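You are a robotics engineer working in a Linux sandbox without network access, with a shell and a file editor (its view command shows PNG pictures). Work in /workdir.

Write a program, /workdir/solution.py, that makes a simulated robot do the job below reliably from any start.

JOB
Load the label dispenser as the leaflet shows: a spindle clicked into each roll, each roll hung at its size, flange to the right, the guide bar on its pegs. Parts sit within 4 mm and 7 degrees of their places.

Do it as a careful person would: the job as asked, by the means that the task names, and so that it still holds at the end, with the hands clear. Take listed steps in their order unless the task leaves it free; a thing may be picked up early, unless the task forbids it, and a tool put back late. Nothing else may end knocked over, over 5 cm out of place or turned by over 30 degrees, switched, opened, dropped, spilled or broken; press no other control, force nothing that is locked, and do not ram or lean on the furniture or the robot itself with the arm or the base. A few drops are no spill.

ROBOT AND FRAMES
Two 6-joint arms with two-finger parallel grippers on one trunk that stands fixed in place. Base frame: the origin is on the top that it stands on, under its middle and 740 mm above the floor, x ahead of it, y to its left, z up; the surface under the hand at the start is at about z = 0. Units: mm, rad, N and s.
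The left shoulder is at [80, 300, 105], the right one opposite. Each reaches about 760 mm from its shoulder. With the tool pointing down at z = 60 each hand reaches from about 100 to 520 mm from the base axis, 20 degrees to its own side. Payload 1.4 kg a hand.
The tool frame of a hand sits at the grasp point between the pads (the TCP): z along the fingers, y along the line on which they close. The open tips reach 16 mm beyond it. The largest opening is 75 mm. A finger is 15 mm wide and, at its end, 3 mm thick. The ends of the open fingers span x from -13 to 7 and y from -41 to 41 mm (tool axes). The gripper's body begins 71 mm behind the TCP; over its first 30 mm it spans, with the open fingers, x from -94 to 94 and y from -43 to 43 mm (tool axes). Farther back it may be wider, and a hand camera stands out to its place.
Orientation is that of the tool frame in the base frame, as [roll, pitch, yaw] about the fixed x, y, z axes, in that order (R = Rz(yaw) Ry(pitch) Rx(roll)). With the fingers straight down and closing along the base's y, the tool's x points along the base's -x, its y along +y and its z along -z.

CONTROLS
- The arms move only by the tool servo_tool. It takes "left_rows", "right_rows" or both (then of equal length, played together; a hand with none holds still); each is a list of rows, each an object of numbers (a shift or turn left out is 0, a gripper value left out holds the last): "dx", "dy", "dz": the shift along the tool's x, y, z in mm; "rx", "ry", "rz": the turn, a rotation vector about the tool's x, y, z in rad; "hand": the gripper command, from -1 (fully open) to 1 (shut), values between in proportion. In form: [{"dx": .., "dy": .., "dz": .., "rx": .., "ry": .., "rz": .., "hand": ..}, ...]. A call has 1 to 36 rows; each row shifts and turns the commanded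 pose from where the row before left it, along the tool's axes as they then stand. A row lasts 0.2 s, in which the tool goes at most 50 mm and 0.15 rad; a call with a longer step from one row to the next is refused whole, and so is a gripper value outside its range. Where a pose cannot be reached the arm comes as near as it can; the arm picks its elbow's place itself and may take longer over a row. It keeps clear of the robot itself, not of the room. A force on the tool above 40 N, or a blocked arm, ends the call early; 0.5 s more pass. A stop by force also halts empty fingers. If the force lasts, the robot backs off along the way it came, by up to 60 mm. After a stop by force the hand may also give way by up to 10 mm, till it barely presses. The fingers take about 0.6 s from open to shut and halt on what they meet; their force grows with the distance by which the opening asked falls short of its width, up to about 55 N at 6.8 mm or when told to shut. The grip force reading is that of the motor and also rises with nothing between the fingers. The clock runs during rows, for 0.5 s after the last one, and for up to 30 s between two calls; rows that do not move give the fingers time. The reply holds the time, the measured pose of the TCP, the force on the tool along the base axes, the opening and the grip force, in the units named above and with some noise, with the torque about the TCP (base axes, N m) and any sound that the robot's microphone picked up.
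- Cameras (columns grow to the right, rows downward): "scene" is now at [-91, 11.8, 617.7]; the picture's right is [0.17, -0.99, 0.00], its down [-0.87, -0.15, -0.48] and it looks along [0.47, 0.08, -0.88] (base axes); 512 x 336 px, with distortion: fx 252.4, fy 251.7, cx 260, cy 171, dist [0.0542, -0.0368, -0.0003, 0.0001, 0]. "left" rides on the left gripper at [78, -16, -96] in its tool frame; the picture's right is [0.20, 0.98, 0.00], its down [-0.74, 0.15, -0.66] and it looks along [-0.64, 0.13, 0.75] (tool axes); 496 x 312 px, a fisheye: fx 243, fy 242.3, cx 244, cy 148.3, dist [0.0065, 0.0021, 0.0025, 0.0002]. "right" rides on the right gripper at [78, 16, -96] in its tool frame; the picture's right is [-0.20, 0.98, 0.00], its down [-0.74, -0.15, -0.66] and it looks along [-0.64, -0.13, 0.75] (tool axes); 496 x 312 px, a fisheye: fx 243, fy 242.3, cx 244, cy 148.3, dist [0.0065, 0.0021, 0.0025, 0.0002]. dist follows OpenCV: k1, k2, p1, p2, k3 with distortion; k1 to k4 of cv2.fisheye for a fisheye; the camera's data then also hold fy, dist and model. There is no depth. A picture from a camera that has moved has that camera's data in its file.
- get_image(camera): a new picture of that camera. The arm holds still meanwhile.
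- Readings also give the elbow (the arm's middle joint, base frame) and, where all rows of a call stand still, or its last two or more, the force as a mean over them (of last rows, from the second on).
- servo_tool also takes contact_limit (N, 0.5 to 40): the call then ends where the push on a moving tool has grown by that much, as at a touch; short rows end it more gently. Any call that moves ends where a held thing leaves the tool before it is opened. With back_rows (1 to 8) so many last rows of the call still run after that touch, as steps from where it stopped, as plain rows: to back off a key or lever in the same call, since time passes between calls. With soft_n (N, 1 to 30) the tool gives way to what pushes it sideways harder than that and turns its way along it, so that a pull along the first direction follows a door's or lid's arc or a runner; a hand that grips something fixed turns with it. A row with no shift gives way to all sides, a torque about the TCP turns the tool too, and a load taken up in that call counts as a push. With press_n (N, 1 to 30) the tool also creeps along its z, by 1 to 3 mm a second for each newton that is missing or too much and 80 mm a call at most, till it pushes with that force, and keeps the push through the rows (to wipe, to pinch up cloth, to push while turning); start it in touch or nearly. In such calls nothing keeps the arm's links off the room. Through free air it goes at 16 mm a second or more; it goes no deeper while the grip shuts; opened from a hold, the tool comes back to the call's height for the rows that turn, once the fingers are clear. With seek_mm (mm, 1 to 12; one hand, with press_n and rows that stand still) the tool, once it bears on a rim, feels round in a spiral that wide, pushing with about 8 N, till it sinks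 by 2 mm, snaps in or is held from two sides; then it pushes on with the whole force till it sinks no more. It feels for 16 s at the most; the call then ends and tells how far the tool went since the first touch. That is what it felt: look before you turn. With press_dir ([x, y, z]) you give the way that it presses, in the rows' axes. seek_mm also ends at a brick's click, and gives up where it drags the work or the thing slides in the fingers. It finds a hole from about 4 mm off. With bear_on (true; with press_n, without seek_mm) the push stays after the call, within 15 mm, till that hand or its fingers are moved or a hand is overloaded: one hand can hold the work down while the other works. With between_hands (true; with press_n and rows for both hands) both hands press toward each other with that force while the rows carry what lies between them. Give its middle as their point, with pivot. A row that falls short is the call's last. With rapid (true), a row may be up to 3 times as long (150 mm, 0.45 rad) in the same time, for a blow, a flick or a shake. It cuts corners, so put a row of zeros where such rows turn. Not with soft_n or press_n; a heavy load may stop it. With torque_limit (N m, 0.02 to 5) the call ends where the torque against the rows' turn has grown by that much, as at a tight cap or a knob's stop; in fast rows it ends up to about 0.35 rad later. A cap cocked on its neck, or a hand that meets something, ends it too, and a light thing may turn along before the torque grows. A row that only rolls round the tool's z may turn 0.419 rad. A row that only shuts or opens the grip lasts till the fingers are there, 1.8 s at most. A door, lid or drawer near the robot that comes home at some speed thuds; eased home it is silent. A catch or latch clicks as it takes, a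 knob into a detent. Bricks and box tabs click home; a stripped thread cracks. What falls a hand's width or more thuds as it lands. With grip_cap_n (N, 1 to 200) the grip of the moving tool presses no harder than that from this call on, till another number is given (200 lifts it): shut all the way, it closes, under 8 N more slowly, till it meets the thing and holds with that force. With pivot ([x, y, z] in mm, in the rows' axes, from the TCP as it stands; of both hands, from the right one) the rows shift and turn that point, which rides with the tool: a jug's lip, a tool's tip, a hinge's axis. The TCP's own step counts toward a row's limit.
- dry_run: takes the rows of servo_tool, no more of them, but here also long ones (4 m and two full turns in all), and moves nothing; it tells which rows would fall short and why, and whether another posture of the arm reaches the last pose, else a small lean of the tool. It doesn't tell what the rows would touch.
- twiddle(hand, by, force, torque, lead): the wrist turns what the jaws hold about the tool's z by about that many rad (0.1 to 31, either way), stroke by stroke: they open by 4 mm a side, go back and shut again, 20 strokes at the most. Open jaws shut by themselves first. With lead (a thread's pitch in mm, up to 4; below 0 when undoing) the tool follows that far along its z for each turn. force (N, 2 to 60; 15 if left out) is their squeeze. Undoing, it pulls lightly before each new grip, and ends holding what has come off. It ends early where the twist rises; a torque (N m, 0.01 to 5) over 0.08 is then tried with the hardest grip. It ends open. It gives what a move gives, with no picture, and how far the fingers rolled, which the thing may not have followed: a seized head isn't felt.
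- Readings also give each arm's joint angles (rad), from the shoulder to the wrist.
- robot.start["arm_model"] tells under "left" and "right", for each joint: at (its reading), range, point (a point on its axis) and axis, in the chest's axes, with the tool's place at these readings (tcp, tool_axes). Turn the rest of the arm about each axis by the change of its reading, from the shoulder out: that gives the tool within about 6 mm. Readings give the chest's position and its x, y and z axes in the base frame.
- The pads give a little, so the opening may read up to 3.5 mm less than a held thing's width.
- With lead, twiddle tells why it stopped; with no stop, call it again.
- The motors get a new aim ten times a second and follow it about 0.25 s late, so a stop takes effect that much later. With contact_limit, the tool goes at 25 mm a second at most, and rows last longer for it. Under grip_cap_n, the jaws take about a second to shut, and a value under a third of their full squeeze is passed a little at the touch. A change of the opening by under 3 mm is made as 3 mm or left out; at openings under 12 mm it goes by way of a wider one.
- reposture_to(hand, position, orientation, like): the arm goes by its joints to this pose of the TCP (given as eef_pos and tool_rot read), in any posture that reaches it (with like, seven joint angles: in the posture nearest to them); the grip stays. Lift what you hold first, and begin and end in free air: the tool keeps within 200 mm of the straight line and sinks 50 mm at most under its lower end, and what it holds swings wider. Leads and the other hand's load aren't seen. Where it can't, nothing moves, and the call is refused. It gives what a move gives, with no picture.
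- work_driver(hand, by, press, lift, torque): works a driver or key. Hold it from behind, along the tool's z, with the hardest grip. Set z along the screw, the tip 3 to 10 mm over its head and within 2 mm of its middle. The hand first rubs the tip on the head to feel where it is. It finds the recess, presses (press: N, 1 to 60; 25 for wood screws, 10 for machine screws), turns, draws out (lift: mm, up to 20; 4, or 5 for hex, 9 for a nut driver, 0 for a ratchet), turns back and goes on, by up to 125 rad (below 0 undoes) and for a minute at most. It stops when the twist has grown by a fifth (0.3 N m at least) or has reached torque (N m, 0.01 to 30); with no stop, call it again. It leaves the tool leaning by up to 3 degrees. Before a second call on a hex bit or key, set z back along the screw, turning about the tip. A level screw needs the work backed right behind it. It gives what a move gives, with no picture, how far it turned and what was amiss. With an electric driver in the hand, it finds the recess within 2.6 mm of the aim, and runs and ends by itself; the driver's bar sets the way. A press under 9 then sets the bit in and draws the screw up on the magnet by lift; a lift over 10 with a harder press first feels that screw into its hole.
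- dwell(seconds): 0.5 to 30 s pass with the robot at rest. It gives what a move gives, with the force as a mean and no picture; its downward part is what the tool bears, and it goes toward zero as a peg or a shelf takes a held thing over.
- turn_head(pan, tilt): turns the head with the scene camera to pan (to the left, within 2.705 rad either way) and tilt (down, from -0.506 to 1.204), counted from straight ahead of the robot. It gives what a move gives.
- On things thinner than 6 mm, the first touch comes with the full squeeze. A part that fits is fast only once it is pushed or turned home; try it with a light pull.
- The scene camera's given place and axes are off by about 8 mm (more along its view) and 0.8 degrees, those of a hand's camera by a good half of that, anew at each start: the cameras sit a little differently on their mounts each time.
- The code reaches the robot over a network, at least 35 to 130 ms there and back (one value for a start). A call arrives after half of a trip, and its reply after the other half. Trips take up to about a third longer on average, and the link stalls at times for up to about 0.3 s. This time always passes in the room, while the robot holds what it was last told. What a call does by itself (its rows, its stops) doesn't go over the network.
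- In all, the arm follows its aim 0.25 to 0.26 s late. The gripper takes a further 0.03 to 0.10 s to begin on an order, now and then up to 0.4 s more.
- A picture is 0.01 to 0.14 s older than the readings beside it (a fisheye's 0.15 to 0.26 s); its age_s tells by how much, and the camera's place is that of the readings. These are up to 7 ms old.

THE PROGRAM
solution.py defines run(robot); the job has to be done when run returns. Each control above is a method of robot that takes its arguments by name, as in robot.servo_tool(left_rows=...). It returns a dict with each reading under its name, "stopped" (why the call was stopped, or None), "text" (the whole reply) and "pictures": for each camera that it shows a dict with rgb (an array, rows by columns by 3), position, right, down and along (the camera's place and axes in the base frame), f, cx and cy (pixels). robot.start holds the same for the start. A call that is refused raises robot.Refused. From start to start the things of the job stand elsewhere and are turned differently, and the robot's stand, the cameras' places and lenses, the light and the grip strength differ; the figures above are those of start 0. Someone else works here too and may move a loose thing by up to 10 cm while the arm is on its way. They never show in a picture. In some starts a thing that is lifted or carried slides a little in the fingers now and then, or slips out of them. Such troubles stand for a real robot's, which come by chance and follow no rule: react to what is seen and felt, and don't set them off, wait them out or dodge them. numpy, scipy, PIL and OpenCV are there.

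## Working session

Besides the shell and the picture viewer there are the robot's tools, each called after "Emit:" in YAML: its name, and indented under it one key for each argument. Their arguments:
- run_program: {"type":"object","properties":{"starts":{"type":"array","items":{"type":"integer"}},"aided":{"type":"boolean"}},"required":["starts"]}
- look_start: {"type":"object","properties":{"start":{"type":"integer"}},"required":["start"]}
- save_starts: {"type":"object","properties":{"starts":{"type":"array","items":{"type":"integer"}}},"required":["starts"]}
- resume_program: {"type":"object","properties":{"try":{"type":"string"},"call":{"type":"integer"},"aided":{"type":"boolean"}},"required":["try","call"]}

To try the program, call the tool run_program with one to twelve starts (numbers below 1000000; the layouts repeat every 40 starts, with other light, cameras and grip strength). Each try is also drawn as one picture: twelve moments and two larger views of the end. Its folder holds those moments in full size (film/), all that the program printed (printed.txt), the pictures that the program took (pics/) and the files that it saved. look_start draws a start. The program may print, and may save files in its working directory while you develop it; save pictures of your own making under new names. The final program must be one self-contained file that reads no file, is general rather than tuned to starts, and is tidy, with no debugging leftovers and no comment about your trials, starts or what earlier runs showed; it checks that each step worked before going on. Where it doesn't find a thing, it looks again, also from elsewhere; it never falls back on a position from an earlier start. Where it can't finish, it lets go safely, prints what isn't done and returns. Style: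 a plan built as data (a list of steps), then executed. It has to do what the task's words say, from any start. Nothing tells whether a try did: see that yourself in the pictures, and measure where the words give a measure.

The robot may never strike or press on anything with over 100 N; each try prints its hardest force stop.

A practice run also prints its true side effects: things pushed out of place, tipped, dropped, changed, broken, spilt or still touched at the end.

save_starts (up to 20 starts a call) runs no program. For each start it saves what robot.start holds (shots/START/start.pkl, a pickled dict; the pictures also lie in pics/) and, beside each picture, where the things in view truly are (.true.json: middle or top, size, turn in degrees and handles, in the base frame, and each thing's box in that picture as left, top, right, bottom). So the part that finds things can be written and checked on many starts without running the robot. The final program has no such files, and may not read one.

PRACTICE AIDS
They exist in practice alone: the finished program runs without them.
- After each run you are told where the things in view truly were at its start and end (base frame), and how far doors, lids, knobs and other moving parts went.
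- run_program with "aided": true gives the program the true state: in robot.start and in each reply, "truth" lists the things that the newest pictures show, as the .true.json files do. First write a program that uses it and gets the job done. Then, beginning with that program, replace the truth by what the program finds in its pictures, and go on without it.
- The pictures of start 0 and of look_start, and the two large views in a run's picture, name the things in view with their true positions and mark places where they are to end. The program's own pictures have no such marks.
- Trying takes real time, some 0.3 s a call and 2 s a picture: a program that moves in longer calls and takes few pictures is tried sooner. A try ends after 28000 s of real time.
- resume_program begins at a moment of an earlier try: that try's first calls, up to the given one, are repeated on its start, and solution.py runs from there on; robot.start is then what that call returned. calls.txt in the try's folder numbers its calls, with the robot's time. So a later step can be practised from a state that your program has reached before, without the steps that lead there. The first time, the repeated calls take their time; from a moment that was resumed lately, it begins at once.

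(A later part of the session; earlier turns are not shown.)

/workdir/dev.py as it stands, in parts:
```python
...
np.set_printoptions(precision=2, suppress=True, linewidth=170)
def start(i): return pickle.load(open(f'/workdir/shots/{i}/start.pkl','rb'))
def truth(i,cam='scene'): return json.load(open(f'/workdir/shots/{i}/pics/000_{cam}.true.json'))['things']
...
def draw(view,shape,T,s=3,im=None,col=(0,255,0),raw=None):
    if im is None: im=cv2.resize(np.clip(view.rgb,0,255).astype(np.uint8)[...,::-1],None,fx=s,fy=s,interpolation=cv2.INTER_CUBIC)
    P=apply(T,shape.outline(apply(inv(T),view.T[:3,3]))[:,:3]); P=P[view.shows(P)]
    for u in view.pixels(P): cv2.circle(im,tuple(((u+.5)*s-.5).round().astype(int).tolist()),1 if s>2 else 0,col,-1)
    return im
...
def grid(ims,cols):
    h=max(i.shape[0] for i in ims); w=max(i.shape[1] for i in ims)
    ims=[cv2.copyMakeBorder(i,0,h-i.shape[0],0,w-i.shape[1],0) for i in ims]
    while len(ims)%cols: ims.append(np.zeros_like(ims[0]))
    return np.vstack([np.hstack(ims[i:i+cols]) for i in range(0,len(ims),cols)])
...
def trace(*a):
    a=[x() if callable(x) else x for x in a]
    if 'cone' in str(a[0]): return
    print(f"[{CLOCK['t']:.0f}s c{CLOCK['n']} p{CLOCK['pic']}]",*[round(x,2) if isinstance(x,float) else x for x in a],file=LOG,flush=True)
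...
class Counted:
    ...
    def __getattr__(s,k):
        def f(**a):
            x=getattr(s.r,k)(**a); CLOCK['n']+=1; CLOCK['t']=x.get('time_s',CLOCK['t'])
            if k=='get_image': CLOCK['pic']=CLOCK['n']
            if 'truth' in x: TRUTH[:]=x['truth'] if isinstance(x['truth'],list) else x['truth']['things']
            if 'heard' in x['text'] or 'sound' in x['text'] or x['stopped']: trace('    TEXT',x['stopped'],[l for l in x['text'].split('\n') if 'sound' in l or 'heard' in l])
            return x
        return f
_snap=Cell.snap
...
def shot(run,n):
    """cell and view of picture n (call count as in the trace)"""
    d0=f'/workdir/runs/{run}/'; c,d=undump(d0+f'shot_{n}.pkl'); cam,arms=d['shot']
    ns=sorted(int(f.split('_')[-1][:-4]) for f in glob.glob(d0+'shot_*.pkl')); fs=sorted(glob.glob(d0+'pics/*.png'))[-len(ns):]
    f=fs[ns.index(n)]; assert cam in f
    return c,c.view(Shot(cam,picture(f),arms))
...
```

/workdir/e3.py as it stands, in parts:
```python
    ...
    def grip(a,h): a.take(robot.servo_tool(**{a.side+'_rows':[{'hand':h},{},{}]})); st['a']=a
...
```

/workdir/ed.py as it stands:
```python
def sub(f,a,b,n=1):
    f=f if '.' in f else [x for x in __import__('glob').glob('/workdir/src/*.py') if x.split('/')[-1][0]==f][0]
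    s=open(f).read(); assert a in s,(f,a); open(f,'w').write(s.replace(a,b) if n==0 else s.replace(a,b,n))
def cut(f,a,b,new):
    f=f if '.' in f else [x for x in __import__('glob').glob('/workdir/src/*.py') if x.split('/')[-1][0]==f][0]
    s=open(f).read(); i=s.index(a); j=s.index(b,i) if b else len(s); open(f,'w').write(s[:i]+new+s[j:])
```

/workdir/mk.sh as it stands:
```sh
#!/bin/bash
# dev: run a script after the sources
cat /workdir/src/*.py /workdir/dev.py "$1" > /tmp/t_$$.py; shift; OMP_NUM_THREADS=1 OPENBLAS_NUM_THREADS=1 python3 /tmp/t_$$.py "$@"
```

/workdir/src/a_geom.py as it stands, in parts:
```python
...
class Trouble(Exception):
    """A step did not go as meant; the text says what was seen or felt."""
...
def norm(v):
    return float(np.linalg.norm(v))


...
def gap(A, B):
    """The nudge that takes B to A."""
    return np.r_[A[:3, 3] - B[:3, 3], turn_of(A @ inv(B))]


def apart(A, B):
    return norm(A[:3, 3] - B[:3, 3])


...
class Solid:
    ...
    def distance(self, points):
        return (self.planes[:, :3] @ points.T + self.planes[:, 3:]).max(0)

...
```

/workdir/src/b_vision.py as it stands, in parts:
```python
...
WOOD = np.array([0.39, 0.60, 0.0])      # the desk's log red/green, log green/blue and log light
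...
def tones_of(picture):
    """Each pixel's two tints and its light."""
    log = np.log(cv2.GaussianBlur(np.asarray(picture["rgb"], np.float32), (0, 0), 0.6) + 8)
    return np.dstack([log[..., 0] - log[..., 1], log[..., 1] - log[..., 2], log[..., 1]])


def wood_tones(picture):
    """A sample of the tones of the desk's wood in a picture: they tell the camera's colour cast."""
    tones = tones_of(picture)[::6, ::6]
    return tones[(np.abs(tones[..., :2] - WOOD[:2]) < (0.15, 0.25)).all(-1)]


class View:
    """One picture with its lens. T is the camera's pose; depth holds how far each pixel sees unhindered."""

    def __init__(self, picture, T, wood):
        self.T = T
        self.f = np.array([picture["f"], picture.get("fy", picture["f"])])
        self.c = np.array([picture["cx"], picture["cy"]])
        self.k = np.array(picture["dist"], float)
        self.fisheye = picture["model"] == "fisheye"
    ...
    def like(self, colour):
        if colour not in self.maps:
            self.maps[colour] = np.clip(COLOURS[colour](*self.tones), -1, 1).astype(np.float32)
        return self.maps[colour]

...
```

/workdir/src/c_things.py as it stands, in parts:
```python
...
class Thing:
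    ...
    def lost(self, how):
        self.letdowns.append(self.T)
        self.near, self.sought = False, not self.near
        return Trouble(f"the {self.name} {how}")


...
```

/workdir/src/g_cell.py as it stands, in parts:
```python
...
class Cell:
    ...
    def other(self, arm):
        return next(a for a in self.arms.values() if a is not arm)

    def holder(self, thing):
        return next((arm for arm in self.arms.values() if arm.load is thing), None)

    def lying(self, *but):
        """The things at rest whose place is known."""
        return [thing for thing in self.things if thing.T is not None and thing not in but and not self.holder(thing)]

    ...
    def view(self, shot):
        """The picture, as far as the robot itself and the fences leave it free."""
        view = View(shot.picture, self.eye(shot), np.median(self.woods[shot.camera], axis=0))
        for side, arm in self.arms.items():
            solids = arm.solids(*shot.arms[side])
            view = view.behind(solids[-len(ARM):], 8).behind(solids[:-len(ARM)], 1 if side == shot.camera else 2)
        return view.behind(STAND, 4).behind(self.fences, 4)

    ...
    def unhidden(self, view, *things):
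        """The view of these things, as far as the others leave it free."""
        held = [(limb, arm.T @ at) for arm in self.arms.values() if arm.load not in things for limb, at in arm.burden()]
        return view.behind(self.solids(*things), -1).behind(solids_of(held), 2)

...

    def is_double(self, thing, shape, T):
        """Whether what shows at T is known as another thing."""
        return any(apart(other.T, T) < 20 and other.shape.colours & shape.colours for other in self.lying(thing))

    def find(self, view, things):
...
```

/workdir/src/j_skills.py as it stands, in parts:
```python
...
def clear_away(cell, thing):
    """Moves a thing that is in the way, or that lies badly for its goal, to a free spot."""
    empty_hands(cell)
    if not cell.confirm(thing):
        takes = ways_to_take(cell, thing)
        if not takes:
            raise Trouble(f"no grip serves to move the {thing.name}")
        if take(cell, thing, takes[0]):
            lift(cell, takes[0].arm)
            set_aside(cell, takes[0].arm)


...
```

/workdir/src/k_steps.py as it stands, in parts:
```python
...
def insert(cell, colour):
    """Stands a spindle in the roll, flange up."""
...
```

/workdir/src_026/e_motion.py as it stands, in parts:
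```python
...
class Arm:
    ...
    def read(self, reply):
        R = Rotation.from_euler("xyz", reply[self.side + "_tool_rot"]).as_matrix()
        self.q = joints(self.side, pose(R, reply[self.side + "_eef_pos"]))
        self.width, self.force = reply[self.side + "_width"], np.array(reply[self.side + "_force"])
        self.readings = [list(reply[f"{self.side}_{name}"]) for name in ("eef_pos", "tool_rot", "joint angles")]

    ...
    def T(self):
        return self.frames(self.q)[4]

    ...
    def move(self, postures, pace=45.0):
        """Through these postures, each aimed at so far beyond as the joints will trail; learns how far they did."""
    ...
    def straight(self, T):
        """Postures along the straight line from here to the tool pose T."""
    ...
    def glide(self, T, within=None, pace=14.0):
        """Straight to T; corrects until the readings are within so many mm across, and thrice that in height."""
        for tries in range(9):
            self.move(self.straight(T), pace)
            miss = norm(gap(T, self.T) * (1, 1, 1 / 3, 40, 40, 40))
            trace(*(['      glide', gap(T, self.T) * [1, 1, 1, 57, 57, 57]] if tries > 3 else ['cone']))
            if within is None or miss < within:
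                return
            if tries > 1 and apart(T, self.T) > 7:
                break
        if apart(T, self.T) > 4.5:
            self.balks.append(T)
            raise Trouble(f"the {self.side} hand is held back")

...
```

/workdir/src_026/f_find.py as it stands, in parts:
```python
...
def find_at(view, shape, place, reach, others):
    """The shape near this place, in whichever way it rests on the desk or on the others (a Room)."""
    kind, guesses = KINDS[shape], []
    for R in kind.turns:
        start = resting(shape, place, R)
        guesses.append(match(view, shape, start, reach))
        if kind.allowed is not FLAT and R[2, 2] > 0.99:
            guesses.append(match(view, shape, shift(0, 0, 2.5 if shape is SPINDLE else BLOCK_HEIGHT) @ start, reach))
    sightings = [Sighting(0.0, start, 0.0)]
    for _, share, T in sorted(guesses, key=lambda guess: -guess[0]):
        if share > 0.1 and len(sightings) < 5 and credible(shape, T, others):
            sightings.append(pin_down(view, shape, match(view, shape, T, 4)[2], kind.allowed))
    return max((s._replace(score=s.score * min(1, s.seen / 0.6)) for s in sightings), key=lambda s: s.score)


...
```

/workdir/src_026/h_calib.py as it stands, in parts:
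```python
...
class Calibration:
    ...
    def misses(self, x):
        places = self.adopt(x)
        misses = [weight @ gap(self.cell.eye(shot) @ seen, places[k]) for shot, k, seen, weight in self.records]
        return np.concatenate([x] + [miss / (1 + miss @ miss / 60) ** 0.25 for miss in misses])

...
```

```bash
cd /workdir && python3 - <<'E'
import sys; sys.path.insert(0,'/workdir')
from ed import *
cut('b','def wood_tones','class View','''def wood_tones(picture):
    """A sample of the picture's tones that may be those of the desk's wood."""
    tones = tones_of(picture)[::6, ::6]
    return tones[(np.abs(tones[..., :2] - WOOD[:2]) < (0.35, 0.3)).all(-1)]


def commonest(tones):
    """The tone that most of these are near: for the wood, it tells the camera's colour cast."""
    tone = np.median(tones, axis=0)
    return np.median(tones[(np.abs(tones - tone)[:, :2] < (0.14, 0.24)).all(-1)], axis=0)


''')
sub('g','np.median(self.woods[shot.camera], axis=0))','commonest(self.woods[shot.camera]))')
cut('e','''        for tries in range(9):
            self.move(self.straight''','''        if apart(T, self.T) > 4.5:''','''        misses = []
        for tries in range(14):
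            self.move(self.straight(T), pace)
            misses.append(gap(T, self.T))
            if within is None or norm(misses[-1] * (1, 1, 1 / 3, 40, 40, 40)) < within * max(1, tries / 3):
                trace(*(['      glide', np.array(misses)[:, :3].round(1).tolist()] if tries > 4 else ['cone']))
                return
            if tries > 2 and min(norm(miss[:3]) for miss in misses) > 4.5:
                break
        trace('      glide', np.array(misses)[:, :3].round(1).tolist())
''')
sub('f','''    return max((s._replace(score=s.score * min(1, s.seen / 0.6)) for s in sightings), key=lambda s: s.score)
''','''    return max((s._replace(score=s.score * min(1, s.seen / 0.6)) for s in sightings), key=lambda s: s.score)
''')
sub('g','''    def is_double(self, thing, shape, T):
        """Whether what shows at T is known as another thing."""
        return any(apart(other.T, T) < 20 and other.shape.colours & shape.colours for other in self.lying(thing))
''','''    def is_other(self, thing, shape, T):
        """Whether what shows at T is a piece of a fence, or is known as another thing."""
        return (any(fence.distance(T[None, :3, 3])[0] < 10 for fence in self.fences)
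                or any(apart(other.T, T) < 20 and other.shape.colours & shape.colours for other in self.lying(thing)))
''')
sub('g','is_double','is_other',0)
sub('j','''            raise Trouble(f"no grip serves to move the {thing.name}")''','''            thing.near = False
            raise thing.lost("seems to lie where no grip serves")''')
s=open('/workdir/dev.py').read()
s=s.replace("""            return x
        return f""","""            odd=[l for l in x['text'].split('\\n') if 'short' in l or 'reach' in l]
            if odd: trace('    ODD',odd)
            return x
        return f""")
open('/workdir/dev.py','w').write(s)
E
cat > t.py <<'E'
ims=[]
for run,n in (('029_start2',180),('029_start2',189)):
    c,v=shot(run,n); roll=c['white roll']; a=c.holder(roll); vv=c.unhidden(v,roll)
    ims+= [draw(vv,roll.shape,a.T@a.grip.T,2),cv2.resize(cv2.cvtColor(((v.like('white')+1)*127).astype(np.uint8),cv2.COLOR_GRAY2BGR),None,fx=2,fy=2)]
cv2.imwrite('v/a.png',grid(ims,2))
E
./mk.sh t.py
```

```text
(no output)
```

View /workdir/v/a.png

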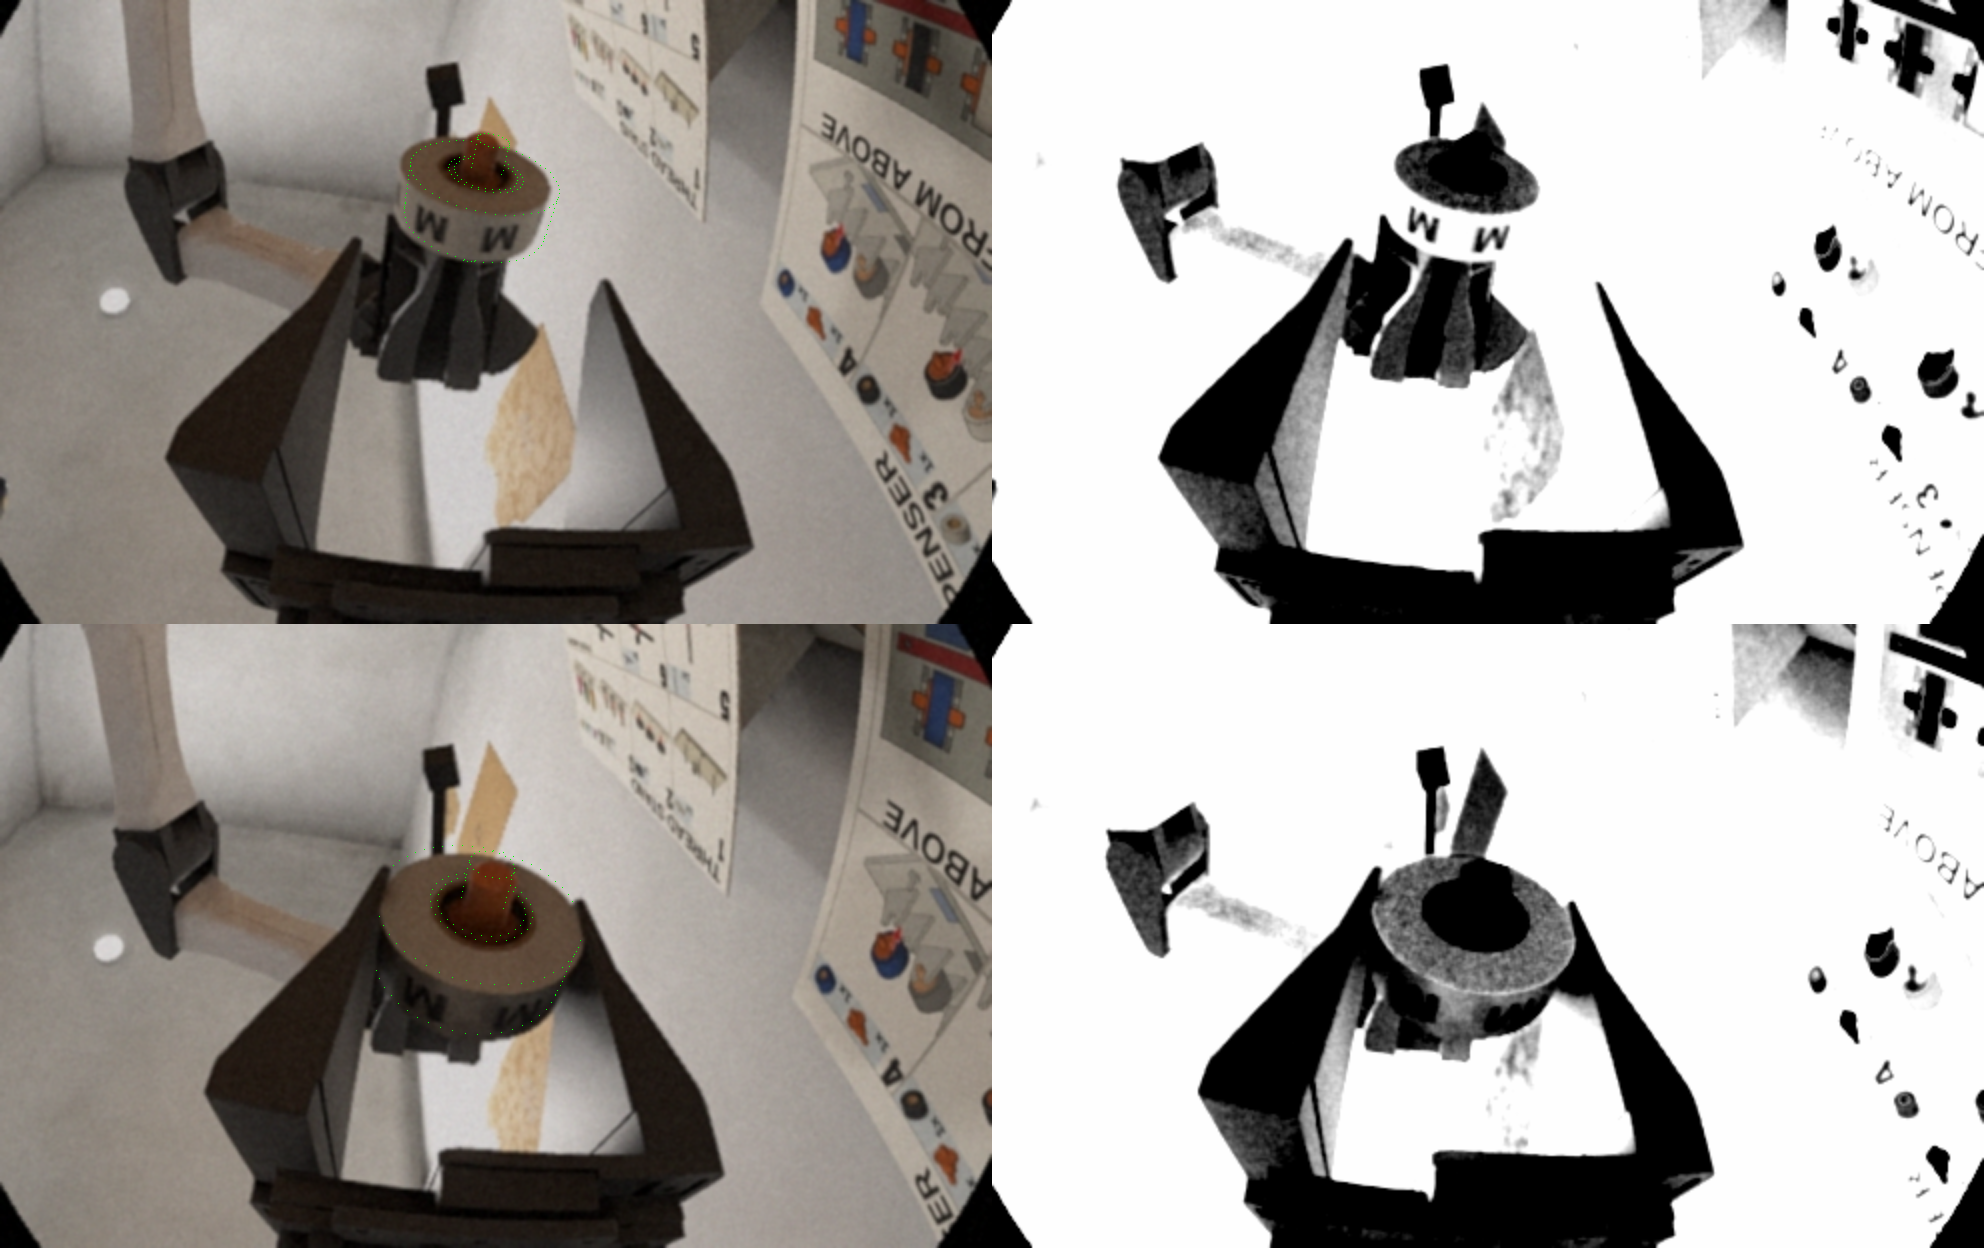

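```bash
cd /workdir && ls && wc -l src/*.py && cat src/a_geom.py src/b_vision.py
```

```text
__pycache__
bld.sh
cal.py
cam.py
d0.txt
d1.txt
dev.py
dry.out
dry.py
dry_old.out
e.py
e1.py
e2.py
e3.py
e4.py
e5.py
e6.py
e7.py
ed.py
fg.py
fitd.pkl
fitd.py
fits.py
hs.py
k1.py
kin.py
lay
lib0.py
mk.sh
mock.py
mont.py
o1.txt
o2.txt
old_vision.py
p.py
pics
pl.py
r.py
recs0.pkl
recs21.pkl
rs.sh
runs
shots
solution.py
src
src_024
src_026
start0
sv.py
t.py
t0.py
t1.py
tab.py
tones.py
top.py
tplot.py
tr.sh
up.py
v
x.py
x1.py
x2.py
x3.py
y.py
zoom.py
  196 src/a_geom.py
  211 src/b_vision.py
   99 src/c_things.py
  100 src/d_arm.py
  200 src/e_motion.py
  124 src/f_find.py
  345 src/g_cell.py
  118 src/h_calib.py
  176 src/i_grips.py
  249 src/j_skills.py
  213 src/k_steps.py
 2031 total
import copy
import itertools
from collections import namedtuple
from contextlib import suppress
from functools import lru_cache

import cv2
import numpy as np
from scipy import ndimage
from scipy.linalg import block_diag
from scipy.optimize import least_squares
from scipy.spatial import ConvexHull
from scipy.spatial.transform import Rotation


class Trouble(Exception):
    """A step did not go as meant; the text says what was seen or felt."""


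# ---------------------------------------------------------------- poses (mm, rad, 4 x 4 matrices)

DEG = np.pi / 180
EX, EY, EZ = np.eye(3)


def unit(v):
    v = np.asarray(v, float)
    return v / np.maximum(np.linalg.norm(v, axis=-1, keepdims=True), 1e-9)


def norm(v):
    return float(np.linalg.norm(v))


def pose(R=None, p=(0, 0, 0)):
    T = np.eye(4)
    if R is not None:
        T[:3, :3] = R
    T[:3, 3] = p
    return T


def shift(x=0.0, y=0.0, z=0.0):
    return pose(None, (x, y, z))


def turn(vector):
    return pose(cv2.Rodrigues(np.asarray(vector, float))[0])


def turn_of(T):
    return Rotation.from_matrix(T[:3, :3]).as_rotvec()


def inv(T):
    return pose(T[:3, :3].T, -T[:3, :3].T @ T[:3, 3])


def apply(T, points):
    return np.asarray(points, float) @ T[:3, :3].T + T[:3, 3]


def nudge(T, d):
    """T shifted by d[:3] and turned by d[3:] about its own origin, both along the outer axes."""
    return pose(turn(d[3:])[:3, :3] @ T[:3, :3], T[:3, 3] + d[:3])


def gap(A, B):
    """The nudge that takes B to A."""
    return np.r_[A[:3, 3] - B[:3, 3], turn_of(A @ inv(B))]


def apart(A, B):
    return norm(A[:3, 3] - B[:3, 3])


def frame(p, z, y=EY):
    """The pose at p with this z axis, its y axis as near to y as can be."""
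    z = unit(z)
    x = np.cross(y, z)
    x = unit(x if norm(x) > 1e-6 else np.cross(np.roll(z, 1) + 0.1, z))
    return pose(np.column_stack([x, np.cross(z, x), z]), p)


def heading(angle, tilt=np.pi / 2):
    """The direction that leans from straight up by tilt, toward this angle about z."""
    return np.array([np.cos(angle) * np.sin(tilt), np.sin(angle) * np.sin(tilt), np.cos(tilt)])


def angle_between(a, b):
    return float(np.arccos(np.clip(unit(a) @ unit(b), -1, 1)))


def around(n):
    return np.arange(n) * 2 * np.pi / n


# ---------------------------------------------------------------- solids and shapes

class Solid:
    """A convex body of one colour."""

    def __init__(self, corners, colour=None, planes=None):
        self.corners, self.colour = np.asarray(corners, float), colour
        self.planes = np.unique(ConvexHull(corners).equations.round(4), axis=0) if planes is None else planes

    def moved(self, T):
        normals = self.planes[:, :3] @ T[:3, :3].T
        return Solid(apply(T, self.corners), self.colour, np.c_[normals, self.planes[:, 3] - normals @ T[:3, 3]])

    def distance(self, points):
        return (self.planes[:, :3] @ points.T + self.planes[:, 3:]).max(0)

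    def entry(self, eye, rays, grow=0.0):
        """At which multiple of each ray from the eye the solid, grown a little, begins; inf for a miss."""
        start = self.planes[:, :3] @ eye + self.planes[:, 3] - grow
        rate = self.planes[:, :3] @ rays.T
        t = -start[:, None] / np.where(np.abs(rate) < 1e-9, 1e-9, rate)
        near, far = np.where(rate < 0, t, 0).max(0), np.where(rate >= 0, t, np.inf).min(0)
        return np.where(near < far, near, np.inf)

    def skin(self, step):
        """Points all over the surface, about a step apart; the corners are among them."""
        points = [self.corners]
        for a, b, c in self.corners[ConvexHull(self.corners).simplices]:
            n = int(2 * max(norm(a - b), norm(b - c), norm(c - a)) / step) + 1
            i, j = np.nonzero(np.add.outer(np.arange(n + 1), np.arange(n + 1)) <= n)
            points.append(a + np.outer(i, b - a) / n + np.outer(j, c - a) / n)
        points = np.vstack(points)
        faces = (np.abs(points @ self.planes[:, :3].T + self.planes[:, 3]) < 0.05).sum(1)
        points = points[np.argsort(-faces, kind="stable")]
        first = np.unique(np.floor(points / step), axis=0, return_index=True)[1]
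        return np.vstack([self.corners, points[first]])


def box(xs, ys, zs, colour=None):
    return Solid(list(itertools.product(xs, ys, zs)), colour)


def line(a, b, step=3.0):
    """Points along an edge, each followed by the edge's direction."""
    a, b = np.array(a, float), np.array(b, float)
    n = max(1, int(round(norm(b - a) / step)))
    return np.c_[a + (b - a) * ((np.arange(n) + 0.5) / n)[:, None], np.tile(unit(b - a), (n, 1))]


def chain(corners, step=3.0):
    return np.vstack([line(a, b, step) for a, b in zip(corners, corners[1:])])


def rectangle(xs, ys, z, step=4.0):
    return chain([(xs[i], ys[j], z) for i, j in ((0, 0), (1, 0), (1, 1), (0, 1), (0, 0))], step)


def circle(x, y, z, radius, n=None):
    a = around(n or int(12 + 1.5 * radius))
    c, s, o = np.cos(a), np.sin(a), np.zeros(len(a))
    return np.c_[np.c_[c, s, o] * radius + (x, y, z), -s, c, o]


class Drum(Solid):
    """A round solid along z, with the radius r0 at z0 and r1 at z1."""

    def __init__(self, r0, z0, r1, z1, colour=None, x=0.0, y=0.0):
        self.wall = x, y, r0, z0, r1, z1
        self.rims = np.vstack([circle(x, y, z0, r0), circle(x, y, z1, r1)])
        n = 24 if r0 > 15 else 16
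        super().__init__(np.vstack([circle(x, y, z0, r0, n), circle(x, y, z1, r1, n)])[:, :3], colour)

    def flanks(self, eye):
        """The two lines along which the wall turns away from the eye."""
        x, y, r0, z0, r1, z1 = self.wall
        e = eye - (x, y, z0)
        cosine = (r0 + (r1 - r0) * e[2] / (z1 - z0)) / max(np.hypot(e[0], e[1]), 1e-6)
        ways = [heading(np.arctan2(e[1], e[0]) + side * np.arccos(cosine)) for side in (-1, 1) if abs(cosine) < 0.97]
        return [line(r0 * way + (x, y, z0), r1 * way + (x, y, z1), 2.0) for way in ways]


class Shape:
    """A kind of thing: its solids, the edges that show on it, and thin marks that only have a colour."""

    def __init__(self, solids, edges=(), marks=(), girth=None):
        self.solids, self.marks = list(solids), list(marks)
        self.drums = [s for s in self.solids if isinstance(s, Drum)]
        self.edges = np.vstack(list(edges) + [d.rims for d in self.drums])
        self.corners = np.vstack([s.corners for s in self.solids])
        self.colour, self.colours = self.solids[0].colour, {s.colour for s in self.solids}
        self.radius = np.linalg.norm(self.edges[:, :3], axis=1).mean()
        self.stretch = 1 / np.array(girth or [self.radius] * 3)       # along each axis, as its edges move out by 1 mm

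    def outline(self, eye):
        """The edge points that are seen from the eye, with their directions."""
        points = np.vstack([self.edges] + [f for d in self.drums for f in d.flanks(eye)])
        return points[np.min([s.entry(eye, points[:, :3] - eye, -0.2) for s in self.solids], axis=0) > 1]


# ---------------------------------------------------------------- pictures

WOOD = np.array([0.39, 0.60, 0.0])      # the desk's log red/green, log green/blue and log light

# How much a pixel speaks for a colour (1 or more: fully; -1 or less: against), from its two tints and its light.
COLOURS = {
    "desk": lambda a, b, light: np.minimum((a - 0.23) / 0.05, (b - 0.27) / 0.06),
    "orange": lambda a, b, light: np.minimum((a - np.minimum(0.52, 0.25 + 0.42 * b)) / 0.06, (b - a / 3) / 0.08),
    "red": lambda a, b, light: np.minimum((a - np.maximum(1.5 * b, 0) - 0.12) / 0.15, (0.4 - b) / 0.12),
    "blue": lambda a, b, light: np.maximum((-0.22 - a - b) / 0.15,
                                           np.minimum(np.maximum((a - b - 0.15) / 0.1, (-1.1 - light) / 0.2), 0)),
    "grey": lambda a, b, light: (0.3 - np.abs(a + b - 0.05)) / 0.12,
    "white": lambda a, b, light: np.minimum((0.3 - np.abs(a + b - 0.1)) / 0.12, (light + 0.35) / 0.4),
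    "black": lambda a, b, light: np.minimum((0.4 - np.abs(a + b - 0.12)) / 0.15, (-0.15 - light) / 0.3),
    "pine": lambda a, b, light: np.maximum(np.minimum(np.minimum(0.27 - a, b - 0.19), 0.13 - a + 0.4 * b) / 0.04,
                                           np.minimum(np.maximum(a - b + 0.02, 0.27 - b) / 0.08, 0)),
    "card": lambda a, b, light: (a - 0.13) / 0.08,
    "hole": lambda a, b, light: (0.1 - light) / 0.3,
}


def sample(image, uv, outside=0):
    shape = uv.shape[:-1]
    uv = uv.reshape(-1, 2).astype(np.float32)
    uv = np.vstack([uv, np.zeros((512 - len(uv) % 512, 2), np.float32)]).reshape(-1, 512, 2)
    got = cv2.remap(image, uv, None, cv2.INTER_LINEAR, borderValue=outside)
    return got.reshape((-1,) + image.shape[2:])[:int(np.prod(shape))].reshape(shape + image.shape[2:])


def camera_pose(picture):
    axes = np.column_stack([picture["right"], picture["down"], picture["along"]])
    return pose(Rotation.from_matrix(axes).as_matrix(), picture["position"])


def tones_of(picture):
    """Each pixel's two tints and its light."""
    log = np.log(cv2.GaussianBlur(np.asarray(picture["rgb"], np.float32), (0, 0), 0.6) + 8)
    return np.dstack([log[..., 0] - log[..., 1], log[..., 1] - log[..., 2], log[..., 1]])


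def wood_tones(picture):
    """A sample of the picture's tones that may be those of the desk's wood."""
    tones = tones_of(picture)[::6, ::6]
    return tones[(np.abs(tones[..., :2] - WOOD[:2]) < (0.35, 0.3)).all(-1)]


def commonest(tones):
    """The tone that most of these are near: for the wood, it tells the camera's colour cast."""
    tone = np.median(tones, axis=0)
    return np.median(tones[(np.abs(tones - tone)[:, :2] < (0.14, 0.24)).all(-1)], axis=0)


class View:
    """One picture with its lens. T is the camera's pose; depth holds how far each pixel sees unhindered."""

    def __init__(self, picture, T, wood):
        self.T = T
        self.f = np.array([picture["f"], picture.get("fy", picture["f"])])
        self.c = np.array([picture["cx"], picture["cy"]])
        self.k = np.array(picture["dist"], float)
        self.fisheye = picture["model"] == "fisheye"
        self.rgb = cv2.GaussianBlur(np.asarray(picture["rgb"], np.float32), (0, 0), 0.6)
        self.size = np.array(self.rgb.shape[1::-1])
        self.rays = self.rays_of(np.moveaxis(np.indices(self.size), 0, -1).transpose(1, 0, 2))
        self.depth = np.pad(1e4 * (self.rays[2:-2, 2:-2, 2] > np.cos(59 * DEG)), 2).astype(np.float32)
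        self.tones = np.moveaxis(tones_of(picture) - wood + WOOD, -1, 0)
        self.maps = {}

    def like(self, colour):
        if colour not in self.maps:
            self.maps[colour] = np.clip(COLOURS[colour](*self.tones), -1, 1).astype(np.float32)
        return self.maps[colour]

    def bend(self, t):
        k, t2 = self.k, t * t
        return 1 + t2 * (k[0] + t2 * (k[1] + (t2 * (k[2] + t2 * k[3]) if self.fisheye else 0)))

    def rays_of(self, uv):
        """The directions of these pixels, in the camera's frame."""
        d = (np.asarray(uv, float) - self.c) / self.f
        t = r = np.maximum(np.linalg.norm(d, axis=-1), 1e-9)
        for _ in range(4):
            t = r / self.bend(t)
        t = t if self.fisheye else np.arctan(t)
        return np.concatenate([d * (np.sin(t) / r)[..., None], np.cos(t)[..., None]], -1)

    def pixels(self, points):
        X = apply(inv(self.T), points)
        r = np.maximum(np.hypot(X[..., 0], X[..., 1]), 1e-9)
        t = np.arctan2(r, X[..., 2])
        t = t if self.fisheye else np.tan(np.minimum(t, 1.0))
        return X[..., :2] * (t * self.bend(t) / r)[..., None] * self.f + self.c

    def shows(self, points):
        return sample(self.depth, self.pixels(points)) > np.linalg.norm(points - self.T[:3, 3], axis=-1)

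    def window(self, points, border):
        uv = self.pixels(points)
        return (np.clip(uv.min(0) - border, 0, self.size).astype(int),
                np.clip(uv.max(0) + border + 1, 0, self.size).astype(int))

    def behind(self, solids, grow):
        """This view, with nothing seen behind these solids, grown by so many mm."""
        view = copy.copy(self)
        view.depth = depth = self.depth.copy()
        for solid in solids:
            c = solid.corners
            (u0, v0), (u1, v1) = self.window((c[:, None] + c[::3]).reshape(-1, 3) / 2, 6 + 2 * grow)
            rays = self.rays[v0:v1:2, u0:u1:2]
            if rays.size:
                found = solid.moved(inv(self.T)).entry(np.zeros(3), rays.reshape(-1, 3), grow)
                found = np.where(found > 0, found, np.inf).reshape(rays.shape[:2]).repeat(2, 0).repeat(2, 1)
                depth[v0:v1, u0:u1] = np.minimum(depth[v0:v1, u0:u1], found[:v1 - v0, :u1 - u0])
        return view


def match(view, shape, T, reach, level=True):
    """Slides the shape's coloured picture at T by up to reach (mm) to where it suits best.

    Gives the area that speaks for it there, less that of its colour close around it; the share of its unhidden area
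    that this is; and the pose: at the same height if level, else at the same distance from the camera."""
    eye, distance = view.T[:3, 3], apart(T, view.T)
    scale = view.f[0] / distance
    rim = int(2 + 5 * scale)
    lo, hi = view.window(apply(T, shape.corners), rim + 1)
    stride = int(np.sqrt(np.prod(hi - lo) / 2500)) + 1
    rays = view.rays[lo[1]:hi[1]:stride, lo[0]:hi[0]:stride]
    if not rays.size:
        return 0.0, 0.0, T
    local, bodies = inv(T) @ view.T, shape.solids + shape.marks
    hits = np.array([b.entry(local[:3, 3], rays.reshape(-1, 3) @ local[:3, :3].T) for b in bodies])
    inside = np.isfinite(hits.min(0)).reshape(rays.shape[:2])
    colours = np.array([b.colour for b in bodies])[hits.argmin(0)].reshape(inside.shape)
    n = int(reach * scale) + 1
    wide = np.arange(lo[1] - n, hi[1] + n), np.arange(lo[0] - n, hi[0] + n)
    wide = np.ix_(np.clip(wide[0], 0, view.size[1] - 1), np.clip(wide[1], 0, view.size[0] - 1))
    free = (view.depth[wide] > distance - 12).astype(np.float32)

    def covered(image, mask):
        stamp = np.zeros((hi - lo)[::-1], np.float32)
        stamp[::stride, ::stride] = mask * (stride / scale) ** 2
        return cv2.matchTemplate(image, stamp, cv2.TM_CCORR)

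    outside = ndimage.distance_transform_edt(~inside) * stride
    score = sum(covered(view.like(colour)[wide] * free, inside & (colours == colour)) for colour in set(colours[inside]))
    score = score - covered(np.maximum(view.like(shape.colour)[wide], 0) * (view.depth[wide] > 5e3),
                            (outside > 1.5) & (outside <= rim))
    whole, steps = inside.sum() * (stride / scale) ** 2 + 1e-6, np.arange(-n, n + 1)
    v, u = np.unravel_index(np.argmax(score - 0.03 * whole * np.hypot(steps, steps[:, None]) / n), score.shape)
    ray = view.T[:3, :3] @ view.rays_of(view.pixels(T[:3, 3]) + (u - n, v - n))
    length = (T[2, 3] - eye[2]) / ray[2] if level and ray[2] < -0.2 else distance
    share = score[v, u] / max(covered(free, inside)[v, u], 0.4 * whole)
    return float(score[v, u]), float(share), pose(T[:3, :3], eye + ray * length)


def edge_peaks(view, uv, normal, reach):
    """Offsets along the normals, and strengths from 0 to 1, of the colour steps near these pixels."""
    steps = np.arange(-reach - 1.5, reach + 1.6, 0.5)
    spots = uv[:, None] + steps[:, None] * normal[:, None]
    along = normal[:, None, ::-1] * (1, -1)
    colours = sum(sample(view.rgb, spots + k * along) for k in (-1, 0, 1)) / 3
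    change, hue = colours[:, 4:] - colours[:, :-4], unit(colours[:, 2:-2] + 8)
    g = np.sqrt(9 * (change ** 2).sum(2) - 8 * (change * hue).sum(2) ** 2)   # a shadow leaves the hue as it is
    left, mid, right = g[:, :-2], g[:, 1:-1], g[:, 2:]
    peak = (mid > left) & (mid >= right)
    offsets = steps[3:-3] + 0.25 * (left - right) / np.minimum(left + right - 2 * mid, -1e-6) * peak
    contrast = mid / (colours.mean(axis=(1, 2))[:, None] + 25)
    return offsets, np.clip((contrast - 0.07) / 0.3, 0, 1) * peak * np.sqrt(mid / (g.max(1, keepdims=True) + 1e-6))


EDGE_DOUBT = 0.25       # by how many mm a thing may look larger or smaller than it is
Fit = namedtuple("Fit", "T support seen information")


def fit(view, shape, T, spread, blurs=(3, 2, 1.4, 1, 0.8, 0.7)):
    """Lays the shape's edges on the picture's, from T on. spread (6 x 6) says how far the pose may be from T."""
    prior, start, swell = block_diag(np.linalg.inv(spread), EDGE_DOUBT ** -2), T, 0.0
    for blur in blurs:
        edges = shape.outline(apply(inv(T), view.T[:3, 3]))
        shown = view.shows(apply(T, edges[:, :3]))
        if shown.sum() < 12:
            return Fit(start, 0.0, 0.0, np.zeros((6, 6)))
        points, ways = edges[shown, :3] * (1 + swell * shape.stretch), edges[shown, 3:]
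        uv = view.pixels(apply(T, points))
        normal = unit((view.pixels(apply(T, points + 0.5 * ways)) - uv)[:, ::-1] * (1, -1))
        offsets, strength = edge_peaks(view, uv, normal, np.ceil(2.5 * blur))
        J = np.stack([((view.pixels(apply(nudge(T, d[:6]), points * (1 + d[6] * shape.stretch))) - uv) * normal).sum(1)
                      / d.max() for d in np.diag([0.1] * 3 + [0.001] * 3 + [0.05])], 1)
        step = np.zeros(7)
        for _ in range(6):
            weights = strength * np.exp(-0.5 * ((offsets - (J @ step)[:, None]) / blur) ** 2)
            total = weights.sum(1)
            trust = total / (total + 0.15)
            weighted = J.T * trust / (2 * blur) ** 2
            aim = (weights * offsets).sum(1) / (total + 1e-9)
            step = np.linalg.solve(weighted @ J + prior, weighted @ aim - prior @ np.r_[gap(T, start), swell])
        T, swell = nudge(T, step[:6]), swell + step[6]
    H = weighted @ J
    return Fit(T, float(trust.mean()), float(shown.mean()), H[:6, :6] - np.outer(H[6, :6], H[6, :6]) / (H + prior)[6, 6])


def spread(mm, degrees, axes=np.eye(4), place=None):
    """A pose's uncertainty: so many mm along, and degrees about, the axes of a frame.

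    With the pose's place given, those axes run through the frame's origin, else through the pose's own."""
    effect = np.kron(np.eye(2), axes[:3, :3])
    if place is not None:
        effect[:3, 3:] = np.cross(axes[:3, :3].T, place - axes[:3, 3]).T
    return effect @ np.diag(np.r_[np.ones(3) * mm, np.ones(3) * degrees * DEG] ** 2) @ effect.T
```

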